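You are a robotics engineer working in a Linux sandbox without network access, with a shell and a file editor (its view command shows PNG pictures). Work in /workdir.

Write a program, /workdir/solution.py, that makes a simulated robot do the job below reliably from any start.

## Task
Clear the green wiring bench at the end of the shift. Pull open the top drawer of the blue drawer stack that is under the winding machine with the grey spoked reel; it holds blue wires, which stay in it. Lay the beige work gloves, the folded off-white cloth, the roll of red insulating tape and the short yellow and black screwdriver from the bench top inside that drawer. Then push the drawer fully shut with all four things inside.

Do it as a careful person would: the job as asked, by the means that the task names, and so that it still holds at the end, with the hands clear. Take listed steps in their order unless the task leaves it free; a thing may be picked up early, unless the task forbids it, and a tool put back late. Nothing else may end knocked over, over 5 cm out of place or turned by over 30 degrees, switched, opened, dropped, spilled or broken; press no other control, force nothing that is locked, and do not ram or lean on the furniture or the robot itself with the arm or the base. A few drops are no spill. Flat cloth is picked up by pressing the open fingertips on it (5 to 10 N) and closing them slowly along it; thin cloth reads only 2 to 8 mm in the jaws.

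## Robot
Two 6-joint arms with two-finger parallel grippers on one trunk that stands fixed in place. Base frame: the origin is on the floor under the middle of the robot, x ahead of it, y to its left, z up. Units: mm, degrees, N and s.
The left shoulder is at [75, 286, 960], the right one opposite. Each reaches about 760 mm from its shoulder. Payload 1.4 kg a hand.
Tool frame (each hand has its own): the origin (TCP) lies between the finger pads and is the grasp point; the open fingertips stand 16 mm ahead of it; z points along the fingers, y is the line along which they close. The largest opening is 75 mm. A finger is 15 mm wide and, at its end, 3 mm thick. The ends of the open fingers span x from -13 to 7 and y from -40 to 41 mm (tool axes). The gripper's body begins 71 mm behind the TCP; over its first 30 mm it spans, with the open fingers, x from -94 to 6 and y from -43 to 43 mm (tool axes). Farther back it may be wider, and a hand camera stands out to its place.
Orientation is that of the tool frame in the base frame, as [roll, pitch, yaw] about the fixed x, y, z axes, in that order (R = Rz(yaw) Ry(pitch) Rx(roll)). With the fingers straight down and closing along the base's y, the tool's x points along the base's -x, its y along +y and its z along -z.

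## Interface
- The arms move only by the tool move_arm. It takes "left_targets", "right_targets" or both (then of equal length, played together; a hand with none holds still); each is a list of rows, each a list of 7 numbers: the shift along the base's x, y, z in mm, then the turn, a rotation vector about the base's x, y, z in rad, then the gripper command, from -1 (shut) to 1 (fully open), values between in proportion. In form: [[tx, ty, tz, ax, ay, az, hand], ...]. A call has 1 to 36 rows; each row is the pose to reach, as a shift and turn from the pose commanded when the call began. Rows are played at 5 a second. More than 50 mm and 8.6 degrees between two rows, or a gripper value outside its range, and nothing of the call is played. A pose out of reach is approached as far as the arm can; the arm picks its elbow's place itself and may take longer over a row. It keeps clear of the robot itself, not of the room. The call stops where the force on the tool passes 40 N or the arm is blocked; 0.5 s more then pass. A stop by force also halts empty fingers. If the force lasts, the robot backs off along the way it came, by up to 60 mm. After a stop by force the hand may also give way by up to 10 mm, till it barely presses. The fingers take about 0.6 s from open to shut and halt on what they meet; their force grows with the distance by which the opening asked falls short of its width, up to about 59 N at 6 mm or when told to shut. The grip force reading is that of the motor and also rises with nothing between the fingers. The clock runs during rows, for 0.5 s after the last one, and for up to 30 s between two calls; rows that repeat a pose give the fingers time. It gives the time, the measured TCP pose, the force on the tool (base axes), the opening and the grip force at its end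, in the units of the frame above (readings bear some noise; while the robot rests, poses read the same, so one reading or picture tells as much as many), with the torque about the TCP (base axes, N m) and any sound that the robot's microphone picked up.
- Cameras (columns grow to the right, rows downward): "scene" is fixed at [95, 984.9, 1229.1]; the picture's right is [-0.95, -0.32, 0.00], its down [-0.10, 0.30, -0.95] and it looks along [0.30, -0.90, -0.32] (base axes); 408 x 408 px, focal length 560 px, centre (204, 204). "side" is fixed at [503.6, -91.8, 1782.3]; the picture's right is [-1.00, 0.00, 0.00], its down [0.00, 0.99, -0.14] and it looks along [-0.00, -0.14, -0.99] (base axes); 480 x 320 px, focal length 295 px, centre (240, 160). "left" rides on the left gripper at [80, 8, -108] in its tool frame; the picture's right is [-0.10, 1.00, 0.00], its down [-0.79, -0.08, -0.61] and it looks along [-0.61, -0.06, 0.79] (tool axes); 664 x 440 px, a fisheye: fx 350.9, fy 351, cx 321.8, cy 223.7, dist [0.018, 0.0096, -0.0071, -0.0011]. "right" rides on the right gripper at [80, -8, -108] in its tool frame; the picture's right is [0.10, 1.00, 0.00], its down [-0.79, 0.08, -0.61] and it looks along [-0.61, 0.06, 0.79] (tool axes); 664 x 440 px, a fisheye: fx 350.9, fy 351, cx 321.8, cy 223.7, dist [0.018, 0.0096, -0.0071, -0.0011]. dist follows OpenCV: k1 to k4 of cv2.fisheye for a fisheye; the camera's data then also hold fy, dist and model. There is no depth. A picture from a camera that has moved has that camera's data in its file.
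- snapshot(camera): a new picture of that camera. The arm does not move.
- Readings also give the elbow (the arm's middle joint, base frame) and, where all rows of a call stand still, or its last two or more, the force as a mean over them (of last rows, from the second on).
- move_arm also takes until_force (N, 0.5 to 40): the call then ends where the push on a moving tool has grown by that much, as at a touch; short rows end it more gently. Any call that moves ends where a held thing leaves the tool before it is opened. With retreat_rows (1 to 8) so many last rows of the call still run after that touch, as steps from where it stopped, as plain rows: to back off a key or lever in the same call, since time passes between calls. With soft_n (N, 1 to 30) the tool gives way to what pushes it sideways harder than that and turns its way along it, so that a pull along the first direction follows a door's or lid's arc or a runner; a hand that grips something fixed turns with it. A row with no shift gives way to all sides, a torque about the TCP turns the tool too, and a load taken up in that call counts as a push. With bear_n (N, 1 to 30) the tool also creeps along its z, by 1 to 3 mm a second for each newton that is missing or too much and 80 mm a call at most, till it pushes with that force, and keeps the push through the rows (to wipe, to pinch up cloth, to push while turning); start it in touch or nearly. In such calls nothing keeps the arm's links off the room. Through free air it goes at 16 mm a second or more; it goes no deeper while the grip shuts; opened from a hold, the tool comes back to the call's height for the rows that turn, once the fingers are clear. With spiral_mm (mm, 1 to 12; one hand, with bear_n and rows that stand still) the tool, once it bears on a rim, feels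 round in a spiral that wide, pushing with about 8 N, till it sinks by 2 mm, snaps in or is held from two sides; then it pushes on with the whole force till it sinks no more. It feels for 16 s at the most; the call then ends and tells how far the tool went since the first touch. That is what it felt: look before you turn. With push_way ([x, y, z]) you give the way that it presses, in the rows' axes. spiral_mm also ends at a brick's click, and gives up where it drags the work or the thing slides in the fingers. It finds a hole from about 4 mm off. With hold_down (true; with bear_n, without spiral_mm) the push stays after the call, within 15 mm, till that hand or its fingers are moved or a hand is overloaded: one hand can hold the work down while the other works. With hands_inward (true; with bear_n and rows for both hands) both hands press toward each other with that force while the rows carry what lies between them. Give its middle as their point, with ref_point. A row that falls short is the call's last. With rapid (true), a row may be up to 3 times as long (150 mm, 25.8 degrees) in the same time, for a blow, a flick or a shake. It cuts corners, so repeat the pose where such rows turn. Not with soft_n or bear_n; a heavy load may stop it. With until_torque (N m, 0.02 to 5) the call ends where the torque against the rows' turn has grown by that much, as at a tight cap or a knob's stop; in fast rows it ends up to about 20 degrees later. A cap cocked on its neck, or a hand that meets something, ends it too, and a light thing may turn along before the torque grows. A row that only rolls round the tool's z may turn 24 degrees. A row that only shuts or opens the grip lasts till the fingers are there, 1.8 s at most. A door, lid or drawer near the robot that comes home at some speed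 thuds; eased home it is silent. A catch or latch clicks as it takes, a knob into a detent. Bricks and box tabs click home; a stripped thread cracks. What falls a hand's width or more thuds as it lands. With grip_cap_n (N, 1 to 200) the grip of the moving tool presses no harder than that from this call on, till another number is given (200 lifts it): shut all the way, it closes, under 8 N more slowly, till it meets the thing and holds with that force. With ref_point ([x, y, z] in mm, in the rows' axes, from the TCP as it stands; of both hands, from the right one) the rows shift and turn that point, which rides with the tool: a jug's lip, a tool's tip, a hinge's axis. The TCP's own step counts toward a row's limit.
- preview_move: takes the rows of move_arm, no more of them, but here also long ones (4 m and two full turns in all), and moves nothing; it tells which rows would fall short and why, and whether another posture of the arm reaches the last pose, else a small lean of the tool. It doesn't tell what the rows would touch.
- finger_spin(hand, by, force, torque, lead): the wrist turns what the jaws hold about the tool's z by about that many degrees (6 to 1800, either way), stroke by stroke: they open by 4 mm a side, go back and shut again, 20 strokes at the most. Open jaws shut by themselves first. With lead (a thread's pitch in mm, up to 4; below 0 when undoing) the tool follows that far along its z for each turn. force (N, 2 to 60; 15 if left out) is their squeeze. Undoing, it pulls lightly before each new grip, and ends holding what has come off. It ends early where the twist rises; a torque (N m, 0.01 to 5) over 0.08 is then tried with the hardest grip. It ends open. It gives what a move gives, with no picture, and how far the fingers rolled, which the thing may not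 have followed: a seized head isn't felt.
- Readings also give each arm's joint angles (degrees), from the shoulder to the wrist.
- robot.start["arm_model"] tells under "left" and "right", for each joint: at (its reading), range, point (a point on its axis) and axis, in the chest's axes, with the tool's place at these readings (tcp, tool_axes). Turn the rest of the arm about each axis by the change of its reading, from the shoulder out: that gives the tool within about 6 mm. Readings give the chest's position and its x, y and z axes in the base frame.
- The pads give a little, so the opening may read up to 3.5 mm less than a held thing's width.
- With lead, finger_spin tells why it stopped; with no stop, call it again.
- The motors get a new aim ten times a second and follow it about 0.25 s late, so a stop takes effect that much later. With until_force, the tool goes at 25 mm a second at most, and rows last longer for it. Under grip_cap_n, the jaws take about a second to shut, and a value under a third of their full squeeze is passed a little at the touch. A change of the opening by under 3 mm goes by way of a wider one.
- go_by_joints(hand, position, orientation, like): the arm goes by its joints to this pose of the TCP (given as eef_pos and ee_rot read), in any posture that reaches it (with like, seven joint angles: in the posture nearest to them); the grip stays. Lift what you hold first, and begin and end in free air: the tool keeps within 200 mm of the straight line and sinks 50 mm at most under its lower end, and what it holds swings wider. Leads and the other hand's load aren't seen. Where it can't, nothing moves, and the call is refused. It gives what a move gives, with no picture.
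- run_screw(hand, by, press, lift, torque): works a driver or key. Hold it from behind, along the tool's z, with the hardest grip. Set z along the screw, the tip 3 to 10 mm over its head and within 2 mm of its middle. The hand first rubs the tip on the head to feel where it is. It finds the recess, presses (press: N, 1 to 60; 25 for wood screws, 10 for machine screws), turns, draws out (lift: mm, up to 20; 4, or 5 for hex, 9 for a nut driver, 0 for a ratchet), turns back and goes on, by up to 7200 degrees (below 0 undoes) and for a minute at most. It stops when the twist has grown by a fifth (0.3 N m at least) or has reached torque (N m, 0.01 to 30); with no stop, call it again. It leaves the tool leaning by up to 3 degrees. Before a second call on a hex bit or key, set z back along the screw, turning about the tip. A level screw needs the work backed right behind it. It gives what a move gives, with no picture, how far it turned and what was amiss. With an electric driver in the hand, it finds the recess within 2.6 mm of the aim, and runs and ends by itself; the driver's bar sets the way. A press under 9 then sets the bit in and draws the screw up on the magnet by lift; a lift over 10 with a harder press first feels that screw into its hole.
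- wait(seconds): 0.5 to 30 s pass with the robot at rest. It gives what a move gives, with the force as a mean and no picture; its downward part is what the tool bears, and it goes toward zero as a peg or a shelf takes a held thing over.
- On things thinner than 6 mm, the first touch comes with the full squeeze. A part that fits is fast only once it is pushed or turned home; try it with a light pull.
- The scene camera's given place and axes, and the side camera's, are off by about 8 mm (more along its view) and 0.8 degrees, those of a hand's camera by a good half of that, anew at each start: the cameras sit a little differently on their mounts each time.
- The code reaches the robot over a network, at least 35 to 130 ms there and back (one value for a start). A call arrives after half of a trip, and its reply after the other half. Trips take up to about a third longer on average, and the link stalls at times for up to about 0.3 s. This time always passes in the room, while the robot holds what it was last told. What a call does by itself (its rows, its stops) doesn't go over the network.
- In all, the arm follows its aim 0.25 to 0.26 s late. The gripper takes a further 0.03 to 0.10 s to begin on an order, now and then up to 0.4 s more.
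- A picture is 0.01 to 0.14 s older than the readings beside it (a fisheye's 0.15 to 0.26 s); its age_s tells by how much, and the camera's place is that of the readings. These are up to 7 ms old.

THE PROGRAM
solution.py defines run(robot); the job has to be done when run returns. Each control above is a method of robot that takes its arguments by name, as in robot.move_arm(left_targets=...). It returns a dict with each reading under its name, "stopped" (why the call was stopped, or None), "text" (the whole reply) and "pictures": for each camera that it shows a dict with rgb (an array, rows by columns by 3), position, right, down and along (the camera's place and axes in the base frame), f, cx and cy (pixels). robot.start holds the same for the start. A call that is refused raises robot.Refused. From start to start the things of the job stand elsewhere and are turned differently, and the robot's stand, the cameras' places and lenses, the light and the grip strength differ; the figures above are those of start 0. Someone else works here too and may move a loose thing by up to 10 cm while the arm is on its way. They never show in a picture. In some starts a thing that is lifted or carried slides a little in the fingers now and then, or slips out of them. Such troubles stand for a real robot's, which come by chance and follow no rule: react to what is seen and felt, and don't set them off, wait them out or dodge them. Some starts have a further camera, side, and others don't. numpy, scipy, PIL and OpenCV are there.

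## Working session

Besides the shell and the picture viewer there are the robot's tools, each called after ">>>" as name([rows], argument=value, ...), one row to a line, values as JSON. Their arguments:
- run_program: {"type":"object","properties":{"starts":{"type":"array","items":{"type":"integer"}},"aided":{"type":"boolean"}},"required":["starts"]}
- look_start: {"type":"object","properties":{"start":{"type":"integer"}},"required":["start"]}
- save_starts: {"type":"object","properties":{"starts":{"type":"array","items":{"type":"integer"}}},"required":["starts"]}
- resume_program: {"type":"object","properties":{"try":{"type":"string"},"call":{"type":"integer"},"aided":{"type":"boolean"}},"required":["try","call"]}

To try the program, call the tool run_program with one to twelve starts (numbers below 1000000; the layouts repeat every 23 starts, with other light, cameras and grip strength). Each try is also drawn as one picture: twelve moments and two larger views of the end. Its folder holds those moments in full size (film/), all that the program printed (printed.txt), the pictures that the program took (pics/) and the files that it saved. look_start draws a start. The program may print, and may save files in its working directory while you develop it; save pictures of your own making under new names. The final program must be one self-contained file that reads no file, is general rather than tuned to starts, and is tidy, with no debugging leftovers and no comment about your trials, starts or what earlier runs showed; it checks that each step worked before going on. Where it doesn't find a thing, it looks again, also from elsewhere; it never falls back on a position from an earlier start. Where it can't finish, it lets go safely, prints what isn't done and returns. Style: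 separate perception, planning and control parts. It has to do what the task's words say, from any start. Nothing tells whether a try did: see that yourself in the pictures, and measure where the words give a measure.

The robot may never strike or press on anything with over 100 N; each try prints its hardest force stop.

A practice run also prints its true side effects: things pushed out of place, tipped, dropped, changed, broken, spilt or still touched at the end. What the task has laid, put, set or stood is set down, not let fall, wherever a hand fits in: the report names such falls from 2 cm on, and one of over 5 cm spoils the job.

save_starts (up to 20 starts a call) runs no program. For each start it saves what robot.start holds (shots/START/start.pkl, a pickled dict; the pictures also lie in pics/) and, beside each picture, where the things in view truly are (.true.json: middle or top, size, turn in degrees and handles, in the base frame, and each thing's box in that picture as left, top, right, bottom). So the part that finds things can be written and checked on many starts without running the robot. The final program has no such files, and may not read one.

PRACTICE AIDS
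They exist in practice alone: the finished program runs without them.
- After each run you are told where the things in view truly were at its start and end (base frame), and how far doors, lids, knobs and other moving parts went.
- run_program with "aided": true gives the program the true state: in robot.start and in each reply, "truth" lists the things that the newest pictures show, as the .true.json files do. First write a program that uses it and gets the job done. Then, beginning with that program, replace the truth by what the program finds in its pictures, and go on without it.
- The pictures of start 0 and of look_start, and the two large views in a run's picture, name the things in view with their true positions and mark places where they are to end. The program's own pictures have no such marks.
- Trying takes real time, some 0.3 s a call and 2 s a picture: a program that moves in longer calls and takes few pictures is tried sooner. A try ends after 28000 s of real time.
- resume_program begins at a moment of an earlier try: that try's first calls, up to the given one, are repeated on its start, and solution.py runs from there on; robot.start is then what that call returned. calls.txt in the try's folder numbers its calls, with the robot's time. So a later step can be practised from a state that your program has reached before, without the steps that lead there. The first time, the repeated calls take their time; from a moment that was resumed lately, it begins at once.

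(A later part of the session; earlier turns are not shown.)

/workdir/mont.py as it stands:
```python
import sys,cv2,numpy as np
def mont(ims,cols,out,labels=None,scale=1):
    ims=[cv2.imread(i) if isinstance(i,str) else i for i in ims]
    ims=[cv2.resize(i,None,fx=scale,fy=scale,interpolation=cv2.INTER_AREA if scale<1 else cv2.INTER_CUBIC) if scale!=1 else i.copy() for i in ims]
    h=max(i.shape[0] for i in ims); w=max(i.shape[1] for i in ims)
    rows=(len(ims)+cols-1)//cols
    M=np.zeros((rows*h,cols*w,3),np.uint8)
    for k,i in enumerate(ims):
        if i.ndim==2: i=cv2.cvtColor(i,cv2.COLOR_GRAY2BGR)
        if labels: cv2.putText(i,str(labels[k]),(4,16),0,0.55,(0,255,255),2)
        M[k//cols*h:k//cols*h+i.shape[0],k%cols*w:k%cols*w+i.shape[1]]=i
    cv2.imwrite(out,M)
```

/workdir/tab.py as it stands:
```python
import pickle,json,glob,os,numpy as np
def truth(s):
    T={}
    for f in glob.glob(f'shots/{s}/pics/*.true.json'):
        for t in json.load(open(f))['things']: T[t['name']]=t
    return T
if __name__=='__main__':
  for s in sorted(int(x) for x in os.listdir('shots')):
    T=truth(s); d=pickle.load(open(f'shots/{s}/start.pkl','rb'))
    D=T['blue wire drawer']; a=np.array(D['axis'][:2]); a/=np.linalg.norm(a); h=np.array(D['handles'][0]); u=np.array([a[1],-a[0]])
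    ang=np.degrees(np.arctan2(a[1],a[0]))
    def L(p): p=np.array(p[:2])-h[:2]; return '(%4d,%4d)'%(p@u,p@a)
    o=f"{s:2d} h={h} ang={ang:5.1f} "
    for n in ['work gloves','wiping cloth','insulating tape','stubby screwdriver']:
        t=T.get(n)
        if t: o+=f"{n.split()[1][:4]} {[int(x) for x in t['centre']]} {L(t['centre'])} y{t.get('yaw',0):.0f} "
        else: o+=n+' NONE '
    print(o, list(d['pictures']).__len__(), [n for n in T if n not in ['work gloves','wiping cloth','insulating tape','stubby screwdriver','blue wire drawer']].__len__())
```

View /workdir/v/a.png

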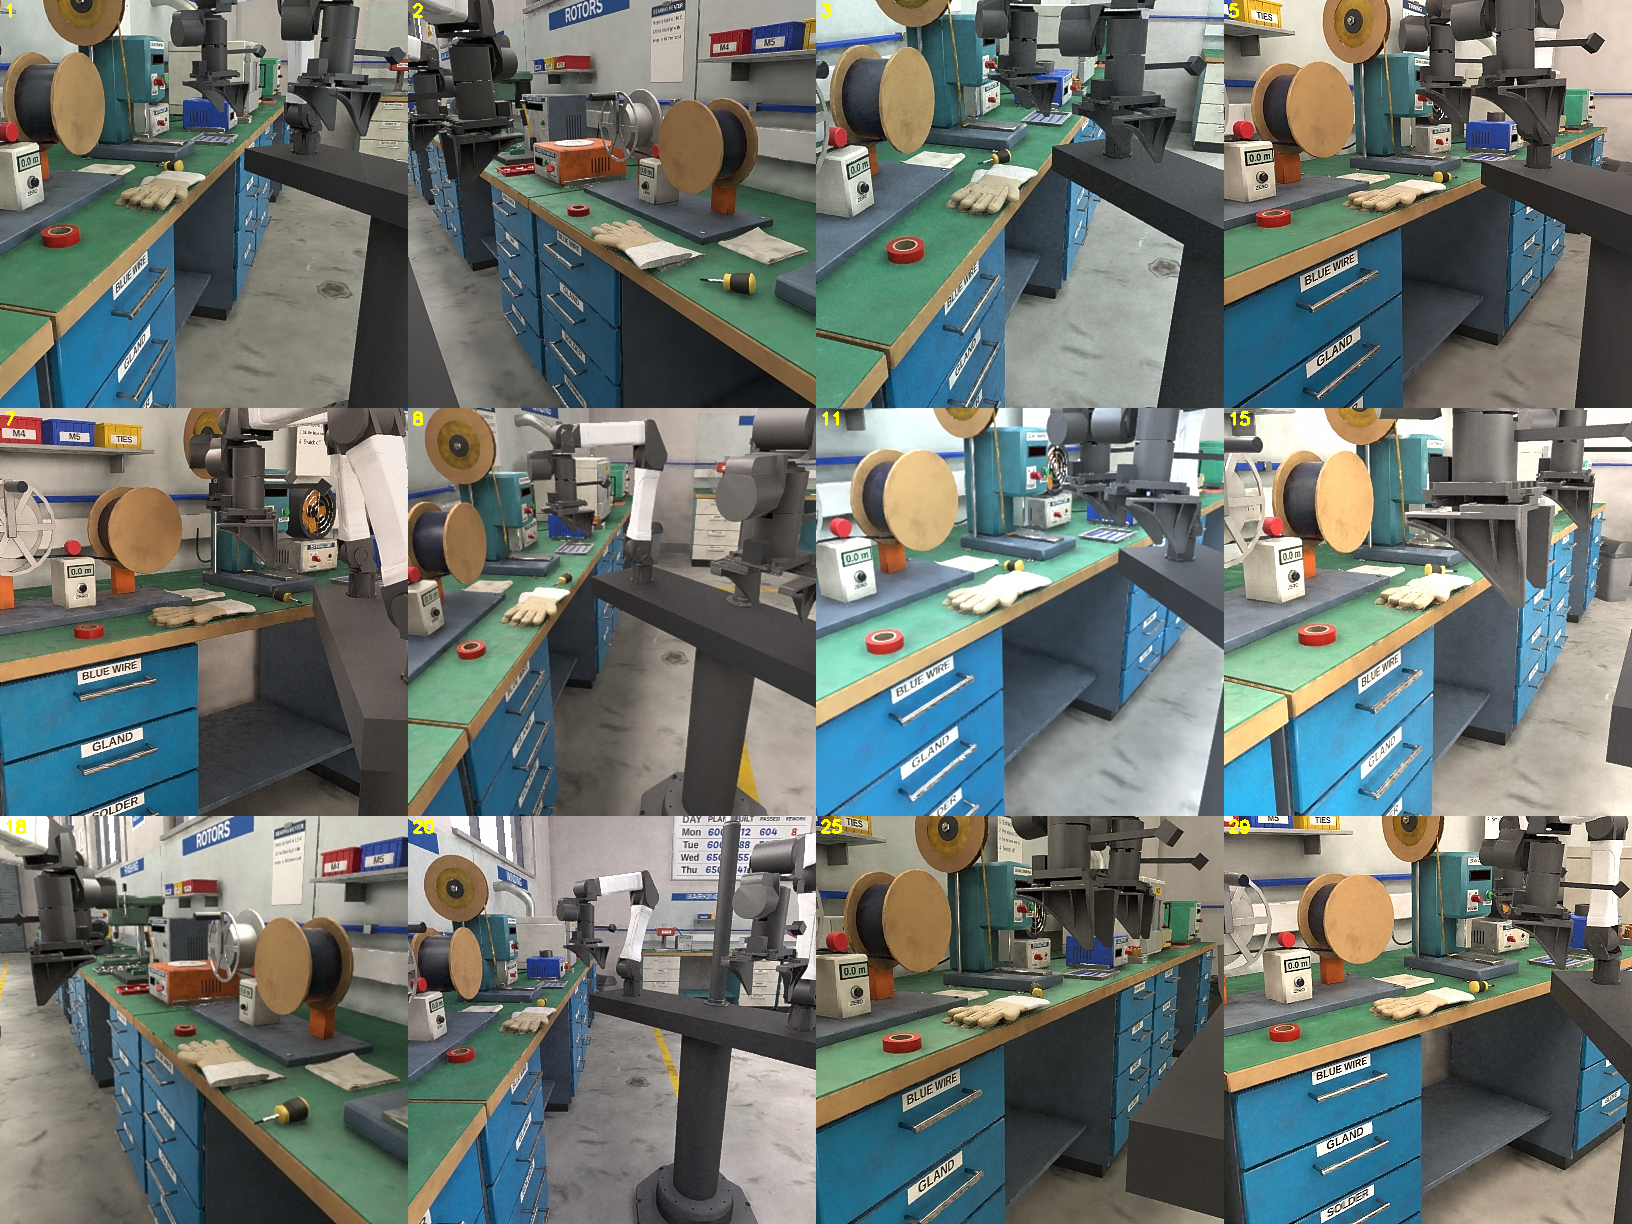

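View /workdir/v/b.png

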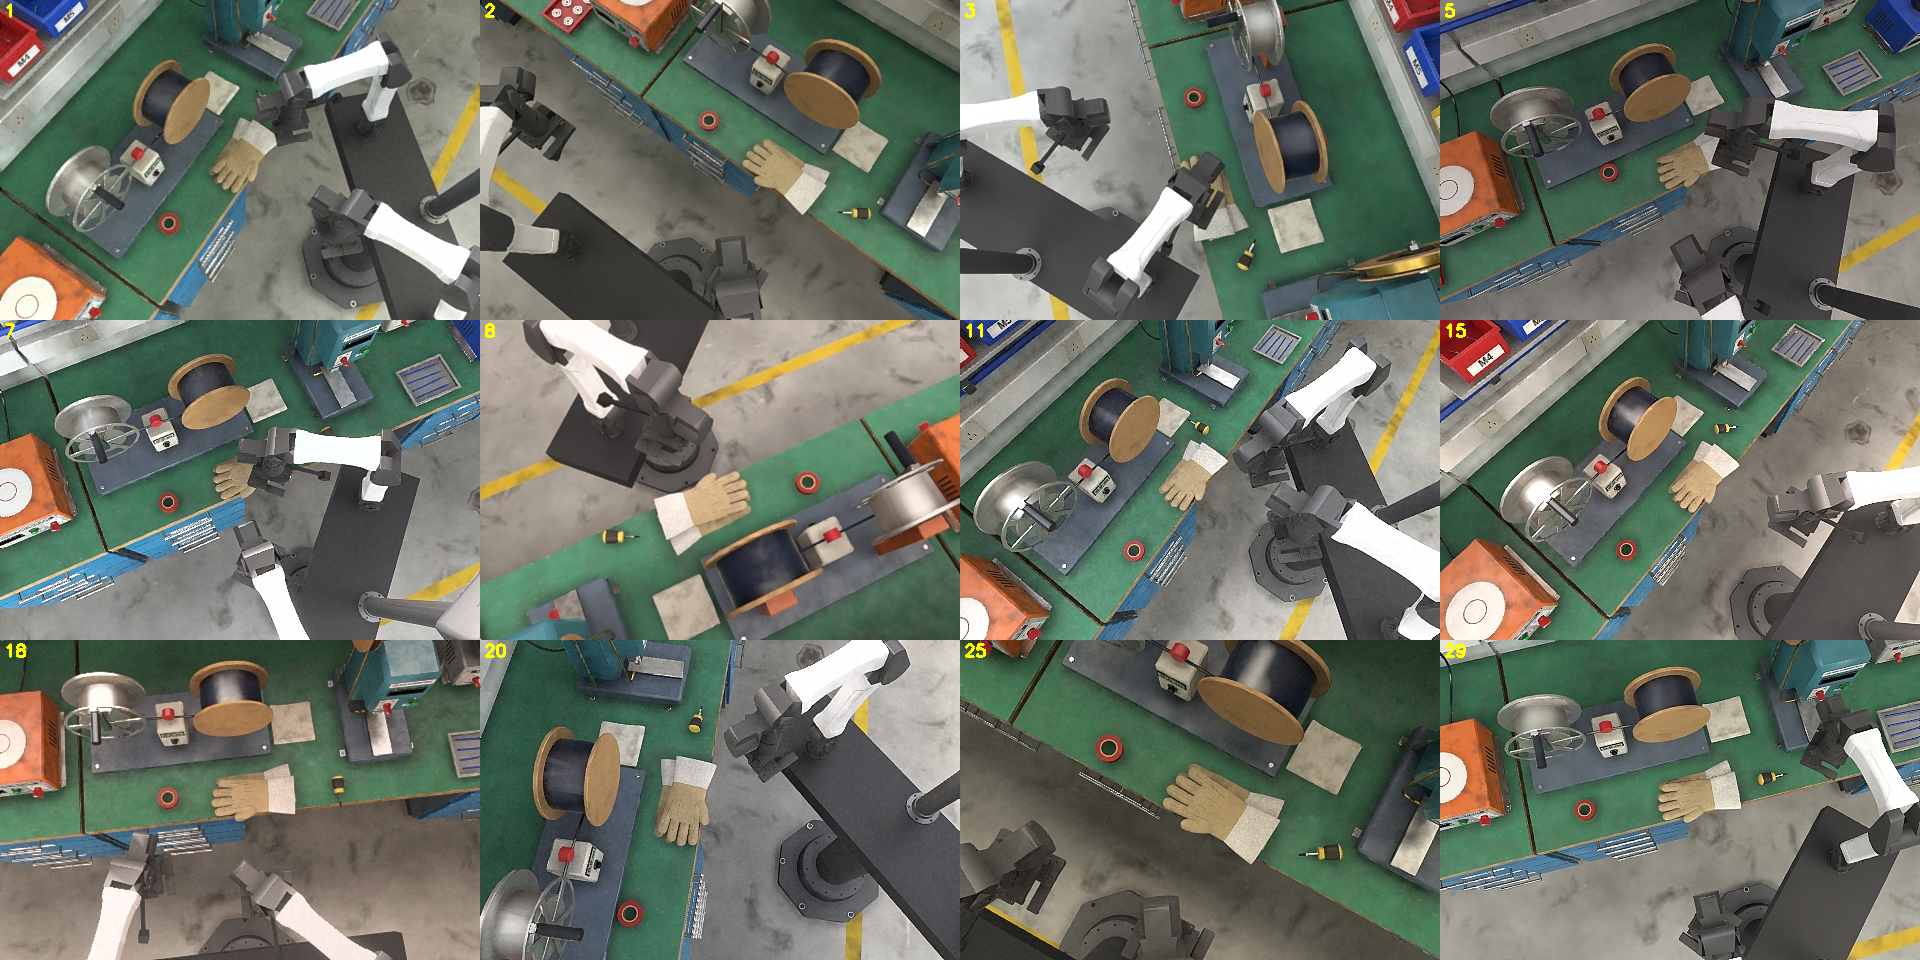

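```bash
cd /workdir; cat > kin.py <<'E'
import numpy as np
from scipy.spatial.transform import Rotation as Rot
def rv(v): return Rot.from_rotvec(v).as_matrix()
def rpy(r): return Rot.from_euler('xyz',r,degrees=True).as_matrix()
def torv(R): return Rot.from_matrix(R).as_rotvec()
class Arm:
    def __init__(s,start,side):
        m=start['arm_model'][side]; C=np.array(start['chest axes']).T; c=np.array(start['chest position'])
        k=[0,1,3,4,5,6]
        s.q0=np.array(m['at'])[k]; s.rng=np.array(m['range'])[k]
        s.pt=np.array(m['point'])[k]@C.T+c; ax=np.array(m['axis'])[k]@C.T; s.ax=ax/np.linalg.norm(ax,axis=1)[:,None]
        s.p0=C@np.array(m['tcp'])+c; s.R0=C@np.array(m['tool_axes']).T
    def fk(s,q):
        R=np.eye(3); t=np.zeros(3); P=[];A=[]
        for i in range(6):
            P.append(R@s.pt[i]+t); A.append(R@s.ax[i])
            r=rv(s.ax[i]*np.radians(q[i]-s.q0[i]))
            t=R@(s.pt[i]-r@s.pt[i])+t; R=R@r
        return R@s.p0+t,R@s.R0,np.array(P),np.array(A)
    def ik(s,p,R,q,n=60):
        q=np.array(q,float)
        for _ in range(n):
            pp,RR,P,A=s.fk(q)
            e=np.r_[p-pp,200*torv(R@RR.T)]
            if np.linalg.norm(e)<0.05: break
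            J=np.r_[np.cross(A,pp-P).T,200*A.T]
            d=np.degrees(J.T@np.linalg.solve(J@J.T+25*np.eye(6),e))
            d*=min(1,15/np.abs(d).max())
            q=np.clip(q+d,s.rng[:,0],s.rng[:,1]); q[2]=max(q[2],15)
        return q,np.linalg.norm(e)
E
python3 -c "
import pickle,numpy as np
from kin import *
np.set_printoptions(precision=2,suppress=True)
d=pickle.load(open('shots/0/start.pkl','rb'))
for side in ['left','right']:
    a=Arm(d,side)
    p,R,P,A=a.fk([0,90,13.8,0,90,0]); print(side,p,'\n',R,'\n',P,'\n',A)
    for s in [1,2,8,29]:
        e=pickle.load(open(f'shots/{s}/start.pkl','rb'))
        q=np.array(e[side+'_joint angles'])[[0,1,3,4,5,6]]
        p,R,_,_=a.fk(q); print(p-e[side+'_eef_pos'],np.degrees(torv(R@rpy(e[side+'_ee_rot']).T)))
"
cat > solution.py <<'E'
import time,pickle,numpy as np
def run(robot):
    print([k for k in dir(robot) if not k.startswith('_')])
    t=time.time()
    r=robot.move_arm(right_targets=[[0,0,20*i,0,0,0,1] for i in range(1,6)])
    print(time.time()-t); print(r['text']); print(list(r.keys()), list(r['pictures'].keys())); print(r.get('truth'))
    t=time.time()
    r=robot.snapshot(camera='right')
    print(time.time()-t); print(r['text']); print(list(r.keys()), list(r['pictures'].keys()));print(r.get('truth'))
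    t=time.time()
    r=robot.preview_move(right_targets=[[100*i,0,0,0,0,0,1] for i in range(1,6)])
    print(time.time()-t); print(r['text']); print(list(r.keys()))
    t=time.time()
    r=robot.wait(seconds=1)
    print(time.time()-t); print(r['text']); print(list(r.keys()))
    t=time.time()
    r=robot.go_by_joints(hand='right',position=[400,-300,1050],orientation=[180,0,180])
    print(time.time()-t); print(r['text']); print(list(r.keys()))
    r=robot.snapshot(camera='scene')
    import os; print(os.getcwd(), os.listdir('.'))
E
```

```text
left [819.37 300.05 859.71] 
 [[-0.24  0.    0.97]
 [-0.    1.   -0.  ]
 [-0.97 -0.   -0.24]] 
 [[ 60.16 300.19 919.1 ]
 [ 80.18 300.11 960.  ]
 [344.21 300.14 960.02]
 [596.46 300.11 959.79]
 [677.81 300.1  980.42]
 [702.6  300.08 933.67]] 
 [[ 0.    0.   -1.  ]
 [ 0.    1.    0.  ]
 [ 0.    1.   -0.  ]
 [ 0.    1.    0.  ]
 [ 0.24 -0.    0.97]
 [-0.97  0.    0.24]]
[-0.03  0.01  0.07] [ 0.07  0.05 -0.  ]
[-0.15  0.36 -0.35] [ 0.03  0.09 -0.  ]
[0.06 0.25 0.16] [-0.    0.01 -0.11]
[ 0.49  0.51 -0.08] [ 0.03 -0.07 -0.01]
right [ 819.21 -300.    859.6 ] 
 [[-0.24  0.    0.97]
 [ 0.    1.   -0.  ]
 [-0.97  0.   -0.24]] 
 [[  60.04 -299.81  919.1 ]
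 [  79.99 -299.79  960.  ]
 [ 344.03 -299.89  959.95]
 [ 596.3  -299.91  959.73]
 [ 677.64 -299.97  980.41]
 [ 702.44 -299.97  933.64]] 
 [[ 0.    0.    1.  ]
 [ 0.    1.    0.  ]
 [ 0.    1.   -0.  ]
 [ 0.    1.   -0.  ]
 [-0.24  0.   -0.97]
 [ 0.97 -0.   -0.24]]
[ 0.15  0.1  -0.22] [-0.07  0.02 -0.02]
[ 0.02 -0.12 -0.1 ] [-0.01  0.08 -0.02]
[-0.09  0.31  0.08] [-0.01  0.01  0.08]
[ 0.01  0.39 -0.1 ] [ 0.09  0.07 -0.02]
```

>>> run_program(starts=[0], aided=true)

```text
start 0: the program crashed; ended at 3 s after 5 calls; force stops 0; side effects: none; picture: runs/003_start0/film.png
truly, at the start (base frame, mm): blue wire drawer middle [768.0, -145.0, 641.0], slid to 0.0 (shut 0.0, open 400.0); work gloves middle [486.0, -228.0, 813.0], turned 45.0 degrees; wiping cloth middle [530.0, -503.0, 803.0], its own corners [[530.0, -595.0, 801.0], [535.0, -592.0, 803.0], [531.0, -589.0, 804.0], [526.0, -590.0, 806.0]], 27% lying open; insulating tape middle [696.0, -55.0, 809.0], turned 153.0 degrees; stubby screwdriver middle [305.0, -414.0, 816.0], turned 176.0 degrees; terminal crimper power switch middle [316.0, -599.0, 1030.0], turned to 0.0 degrees (shut 0.0, open 90.0)
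truly, at the end (base frame, mm): blue wire drawer middle [768.0, -145.0, 641.0], slid to 0.0 (shut 0.0, open 400.0); work gloves middle [486.0, -228.0, 813.0], turned 45.0 degrees; wiping cloth middle [530.0, -503.0, 803.0], its own corners [[530.0, -595.0, 801.0], [535.0, -592.0, 803.0], [531.0, -589.0, 804.0], [526.0, -590.0, 806.0]], 27% lying open; insulating tape middle [696.0, -55.0, 809.0], turned 153.0 degrees; stubby screwdriver middle [305.0, -414.0, 816.0], turned 176.0 degrees; terminal crimper power switch middle [316.0, -599.0, 1030.0], turned to 0.0 degrees (shut 0.0, open 90.0)
truly, parts that move: blue wire drawer slides from 0 (shut) to 400 (open) mm: 0 at the start, 0 to 0 on the way, 0 at the end; terminal crimper power switch turns from 0 (shut) to 90 (open) degrees: 0 at the start, 0 to 0 on the way, 0 at the end
: 0, 'foot_top_z': [800.0, 819.0]}, {'name': 'stubby screwdriver', 'centre': [305.0, -414.0, 816.0], 'size': [95.0, 36.0, 33.0], 'yaw': 176.0, 'tilt': 0, 'foot_top_z': [800.0, 833.0], 'handles': [[331.0, -415.0, 816.0]]}, {'name': 'terminal crimper power switch', 'centre': [316.0, -599.0, 1030.0], 'handles': [[312.0, -595.0, 1030.0]], 'moves': 'turns', 'axis': [0.71, -0.71, 0.0], 'pivot': [325.0, -608.0, 1030.0], 'now': 0.0, 'shut_open': [0.0, 90.0]}]
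0.2783358097076416
right hand would fall short: row 1, 2, 3, 4, 5 (row 1: joint 4 at its end (1 is at the shoulder); short by 75.0 mm and 0.0 degrees; no clear posture reaches the last pose from here)
['stopped', 'text', 'right hand would fall short', 'truth', 'pictures']
1.0680525302886963
clock: 2.9
left_eef_pos: [265.6, 65.3, 989.6]
left_ee_rot: [180.0, 0.3, 179.7]
left_ft_force: [0.4, 0.2, 0.8]
left_mean force: [-0.07, 0.16, -0.12]
left_moment: [0.02, -0.01, 0.02]
left_opening: 75.0
left_grasp_force: 0.0
left_joint angles: [43.4, 15.4, 0.0, 84.8, 79.6, 90.2, 43.1]
left_elbow: [124.8, 238.1, 1215.1]
right_eef_pos: [285.0, -171.7, 1032.5]
right_ee_rot: [179.6, 0.1, 180.0]
right_ft_force: [-2.3, -0.4, -1.8]
right_mean force: [-1.9, -0.9, -1.18]
right_moment: [0.01, -0.01, -0.01]
right_opening: 75.0
right_grasp_force: 0.0
right_joint angles: [25.3, 6.5, 0.0, 85.7, 87.5, 89.7, 25.3]
right_elbow: [105.0, -279.1, 1222.0]
chest position: [0.1, 0.2, 960.0]
chest axes: [[1.0, 0.0, 0.0], [0.0, 1.0, 0.0], [0.0, 0.0, 1.0]]
['stopped', 'text', 'clock', 'left_eef_pos', 'left_ee_rot', 'left_ft_force', 'left_mean force', 'left_moment', 'left_opening', 'left_grasp_force', 'left_joint angles', 'left_elbow', 'right_eef_pos', 'right_ee_rot', 'right_ft_force', 'right_mean force', 'right_moment', 'right_opening', 'right_grasp_force', 'right_joint angles', 'right_elbow', 'chest position', 'chest axes', 'truth', 'pictures']
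Traceback (most recent call last):
  File "solution.py", line 17, in run
    r=robot.go_by_joints(hand='right',position=[400,-300,1050],orientation=[180,0,180])
Refused: it found no way there; nothing moved
```

```bash
cd /workdir; ls -R runs | head -40; cut -c1-400 runs/003_start0/printed.txt | head -70; cat runs/003_start0/calls.txt
```

```text
runs:
003_start0

runs/003_start0:
calls.txt
film
film.png
pics
printed.txt
solution.py

runs/003_start0/film:
00_0s.png
01_0s.png
02_0s.png
03_0s.png
04_0s.png
05_0s.png
06_3s.png
07_3s.png
08_3s.png
09_3s.png
10_3s.png
11_3s.png

runs/003_start0/pics:
000_left.json
000_left.png
000_right.json
000_right.png
000_scene.json
000_scene.png
000_side.json
000_side.png
002_right.json
002_right.png
['Refused', 'start']
1.0380523204803467
clock: 1.2
left_eef_pos: [265.6, 65.3, 989.6]
left_ee_rot: [180.0, 0.3, 179.7]
left_ft_force: [-0.1, -0.5, 0.1]
left_moment: [0.0, 0.0, 0.0]
left_opening: 75.0
left_grasp_force: 0.1
left_joint angles: [43.4, 15.4, 0.0, 84.8, 79.6, 90.2, 43.1]
left_elbow: [124.8, 238.1, 1215.1]
right_eef_pos: [284.9, -171.7, 1032.5]
right_ee_rot: [179.6, 0.1, 180.0]
right_ft_force: [0.0, 0.4, 0.2]
right_moment: [-0.01, 0.01, 0.05]
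right_opening: 75.0
right_grasp_force: 0.0
right_joint angles: [25.3, 6.5, 0.0, 85.7, 87.5, 89.7, 25.3]
right_elbow: [105.0, -279.1, 1222.0]
right hand out of reach, approached as far as the arm can: row 3 (row 3: joint 4 at its end (1 is at the shoulder); short by 17.0 mm and 0.0 degrees)
right joints allow a turn about the tool's z of: [90.0, -150.0]
chest position: [0.1, 0.2, 960.0]
chest axes: [[1.0, 0.0, 0.0], [0.0, 1.0, 0.0], [0.0, 0.0, 1.0]]
['stopped', 'text', 'clock', 'left_eef_pos', 'left_ee_rot', 'left_ft_force', 'left_moment', 'left_opening', 'left_grasp_force', 'left_joint angles', 'left_elbow', 'right_eef_pos', 'right_ee_rot', 'right_ft_force', 'right_moment', 'right_opening', 'right_grasp_force', 'right_joint angles', 'right_elbow', 'right hand out of reach, approached as far as the arm can', "right joints allow a turn about t
[{'name': 'blue wire drawer', 'centre': [768.0, -145.0, 641.0], 'handles': [[616.0, 6.0, 699.0]], 'moves': 'slides', 'axis': [-0.71, 0.71, 0.0], 'now': 0.0, 'shut_open': [0.0, 400.0]}, {'name': 'work gloves', 'centre': [486.0, -228.0, 813.0], 'size': [270.0, 161.0, 26.0], 'yaw': 45.0, 'tilt': 0, 'foot_top_z': [800.0, 826.0]}, {'name': 'wiping cloth', 'centre': [530.0, -503.0, 803.0], 'corners': [[
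1.4851791858673096
taken
['stopped', 'text', 'taken', 'truth', 'pictures'] ['right']
[{'name': 'blue wire drawer', 'centre': [768.0, -145.0, 641.0], 'handles': [[616.0, 6.0, 699.0]], 'moves': 'slides', 'axis': [-0.71, 0.71, 0.0], 'now': 0.0, 'shut_open': [0.0, 400.0]}, {'name': 'work gloves', 'centre': [486.0, -228.0, 813.0], 'size': [270.0, 161.0, 26.0], 'yaw': 45.0, 'tilt': 0, 'foot_top_z': [800.0, 826.0]}, {'name': 'wiping cloth', 'centre': [530.0, -503.0, 803.0], 'corners': [[
0.2783358097076416
right hand would fall short: row 1, 2, 3, 4, 5 (row 1: joint 4 at its end (1 is at the shoulder); short by 75.0 mm and 0.0 degrees; no clear posture reaches the last pose from here)
['stopped', 'text', 'right hand would fall short', 'truth', 'pictures']
1.0680525302886963
clock: 2.9
left_eef_pos: [265.6, 65.3, 989.6]
left_ee_rot: [180.0, 0.3, 179.7]
left_ft_force: [0.4, 0.2, 0.8]
left_mean force: [-0.07, 0.16, -0.12]
left_moment: [0.02, -0.01, 0.02]
left_opening: 75.0
left_grasp_force: 0.0
left_joint angles: [43.4, 15.4, 0.0, 84.8, 79.6, 90.2, 43.1]
left_elbow: [124.8, 238.1, 1215.1]
right_eef_pos: [285.0, -171.7, 1032.5]
right_ee_rot: [179.6, 0.1, 180.0]
right_ft_force: [-2.3, -0.4, -1.8]
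right_mean force: [-1.9, -0.9, -1.18]
right_moment: [0.01, -0.01, -0.01]
right_opening: 75.0
right_grasp_force: 0.0
right_joint angles: [25.3, 6.5, 0.0, 85.7, 87.5, 89.7, 25.3]
right_elbow: [105.0, -279.1, 1222.0]
chest position: [0.1, 0.2, 960.0]
chest axes: [[1.0, 0.0, 0.0], [0.0, 1.0, 0.0], [0.0, 0.0, 1.0]]
['stopped', 'text', 'clock', 'left_eef_pos', 'left_ee_rot', 'left_ft_force', 'left_mean force', 'left_moment', 'left_opening', 'left_grasp_force', 'left_joint angles', 'left_elbow', 'right_eef_pos', 'right_ee_rot', 'right_ft_force', 'right_mean force', 'right_moment', 'right_opening', 'right_grasp_force', 'right_joint angles', 'right_elbow', 'chest position', 'chest axes', 'truth', 'pictures']
Traceback (most recent call last):
  File "solution.py", line 17, in run
    r=robot.go_by_joints(hand='right',position=[400,-300,1050],orientation=[180,0,180])
Refused: it found no way there; nothing moved
1 1.2 s move_arm
2 1.3 s snapshot
3 1.4 s preview_move
4 2.9 s wait
```

```bash
cd /workdir; cat > cam.py <<'E'
import numpy as np, cv2, pickle, json
from tab import truth
class Cam:
    def __init__(s,p):
        s.c=np.array(p['position'],float); R=np.array([p['right'],p['down'],p['along']],float).T
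        U,_,V=np.linalg.svd(R); s.R=U@V
        s.f=np.array([p['f'],p.get('fy',p['f'])]); s.o=np.array([p['cx'],p['cy']]); s.k=np.array(p['dist']) if 'dist' in p else None
        s.rgb=p.get('rgb')
    def proj(s,P):
        X=(np.asarray(P,float)-s.c)@s.R
        if s.k is None: 
            z=np.where(X[...,2:]>1,X[...,2:],np.nan); return X[...,:2]/z*s.f+s.o-0.5
        r=np.linalg.norm(X[...,:2],axis=-1,keepdims=True)+1e-9; t=np.arctan2(r,X[...,2:]); t2=t*t
        d=t*(1+t2*(s.k[0]+t2*(s.k[1]+t2*(s.k[2]+t2*s.k[3])))); d=np.where(t<1.3,d,np.nan)
        return X[...,:2]/r*d*s.f+s.o
    def ray(s,uv):
        if s.k is None:
            x=(np.asarray(uv,float)+0.5-s.o)/s.f; X=np.concatenate([x,np.ones_like(x[...,:1])],-1)
        else:
            x=(np.asarray(uv,float)-s.o)/s.f; d=np.linalg.norm(x,axis=-1,keepdims=True)+1e-12; t=d.copy()
            for _ in range(12):
                t2=t*t; t=d/(1+t2*(s.k[0]+t2*(s.k[1]+t2*(s.k[2]+t2*s.k[3]))))
            X=np.concatenate([x/d*np.sin(t),np.cos(t)],-1)
        X=X/np.linalg.norm(X,axis=-1,keepdims=True)
        return X@s.R.T
    def hit(s,uv,z):
        d=s.ray(uv); return s.c+d*((z-s.c[2])/d[...,2:])
    def tob(s,o,B):
        s.c=(s.c-o)@B; s.R=B.T@s.R; return s
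def bench(s):
    D=truth(s)['blue wire drawer']; a=np.array(D['axis']); a/=np.linalg.norm(a); h=np.array(D['handles'][0]); h[2]=0
    return h,np.array([[a[1],-a[0],0],a,[0,0,1]]).T
def load(s): return pickle.load(open(f'shots/{s}/start.pkl','rb'))
def warp(c,P):
    uv=np.nan_to_num(c.proj(P),nan=-9).astype(np.float32)
    im=cv2.remap(c.rgb,uv[...,0],uv[...,1],cv2.INTER_LINEAR)
    ok=(uv[...,0]>0)&(uv[...,1]>0)&(uv[...,0]<c.rgb.shape[1]-1)&(uv[...,1]<c.rgb.shape[0]-1)
    return im,ok
def grid(im,x0,y0,res,step=100,sx=1,sy=1):
    h,w=im.shape[:2]
    for x in range(-2000,2000,step):
        c=int((x-x0)/res*sx)
        if 0<=c<w: cv2.line(im,(c,0),(c,h),(255,255,0),1); cv2.putText(im,str(x),(c+2,12),0,0.4,(0,255,255),1)
        c=int((x-y0)/res*sy)
        if 0<=c<h: cv2.line(im,(0,c),(w,c),(255,255,0),1); cv2.putText(im,str(x),(2,c-2),0,0.4,(0,255,255),1)
    return im
E
python3 -c "
from cam import *
X,Y=np.meshgrid(np.arange(500,-950,-1.25),np.arange(-750,150,1.25))
P=np.stack([X,Y,X*0+800],-1)
S=[]
for s in range(40):
    c=Cam(load(s)['pictures']['side']).tob(*bench(s)); im,ok=warp(c,P); im=im.astype(np.float16); im[~ok]=np.nan; S.append(im)
M=np.concatenate([np.nanmedian(np.array([a[i:i+90] for a in S],np.float32),0) for i in range(0,720,90)]); M=np.nan_to_num(M).astype(np.uint8)[...,::-1].copy()
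cv2.imwrite('v/a.png',grid(M,500,-750,1.25,sx=-1))
" 2>/dev/null
```

```text
(no output)
```

View /workdir/v/a.png

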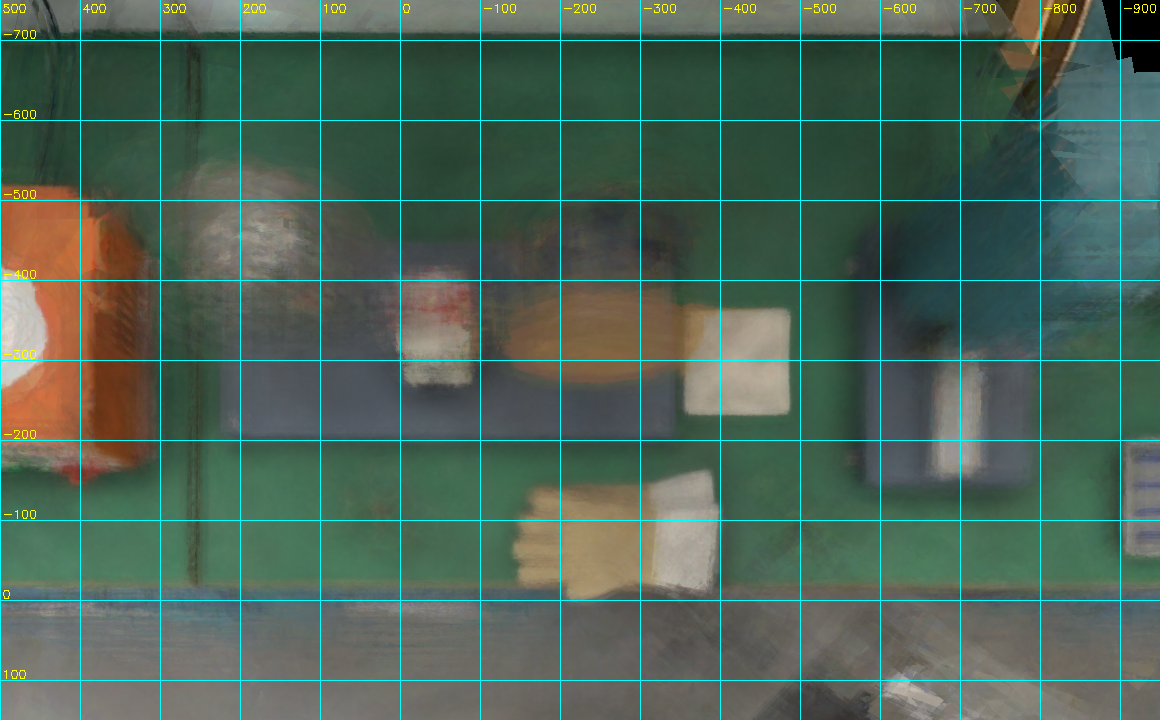

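```bash
cd /workdir; cat > ov.py <<'E'
from cam import *
from mont import mont
import itertools
def box(x0,x1,y0,y1,z0,z1):
    V=np.array(list(itertools.product([x0,x1],[y0,y1],[z0,z1])),float)
    return [np.linspace(V[i],V[j],12) for i in range(8) for j in range(i) if bin(i^j).count('1')==1]
def cyl(x,z,r,y0,y1):
    t=np.linspace(0,2*np.pi,40); return [np.c_[x+r*np.cos(t),t*0+y,z+r*np.sin(t)] for y in (y0,y1)]
def draw(c,L,k=2,col=(0,255,255)):
    im=cv2.resize(c.rgb[...,::-1],None,fx=k,fy=k,interpolation=cv2.INTER_CUBIC)
    for l in L:
        uv=(c.proj(l)+.5)*k-.5
        uv=uv[np.isfinite(uv).all(1)]
        if len(uv)>1: cv2.polylines(im,[(uv*16).clip(-1e6,1e6).astype(np.int32)],False,col,1,cv2.LINE_AA,4)
    return im
M=box(-345,220,-440,-200,800,820)+box(-85,-5,-350,-270,820,920)+cyl(-225,1000,110,-380,-260)+cyl(140,1000,95,-380,-280)+box(-780,-580,-440,-140,800,835)+box(-740,-620,-420,-190,980,1130)+cyl(-620,1280,130,-350,-300)+box(-80,80,0,0,699,699)+box(-200,200,-35,-35,595,760)+box(-1200,255,-700,-20,765,800)
if __name__=='__main__':
    S=[0,2,29,8,18,25]
    mont([draw(Cam(load(s)['pictures']['scene']).tob(*bench(s)),M,1.6) for s in S],3,'v/a.png',S)
E
python3 ov.py
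```

```text
(no output)
```

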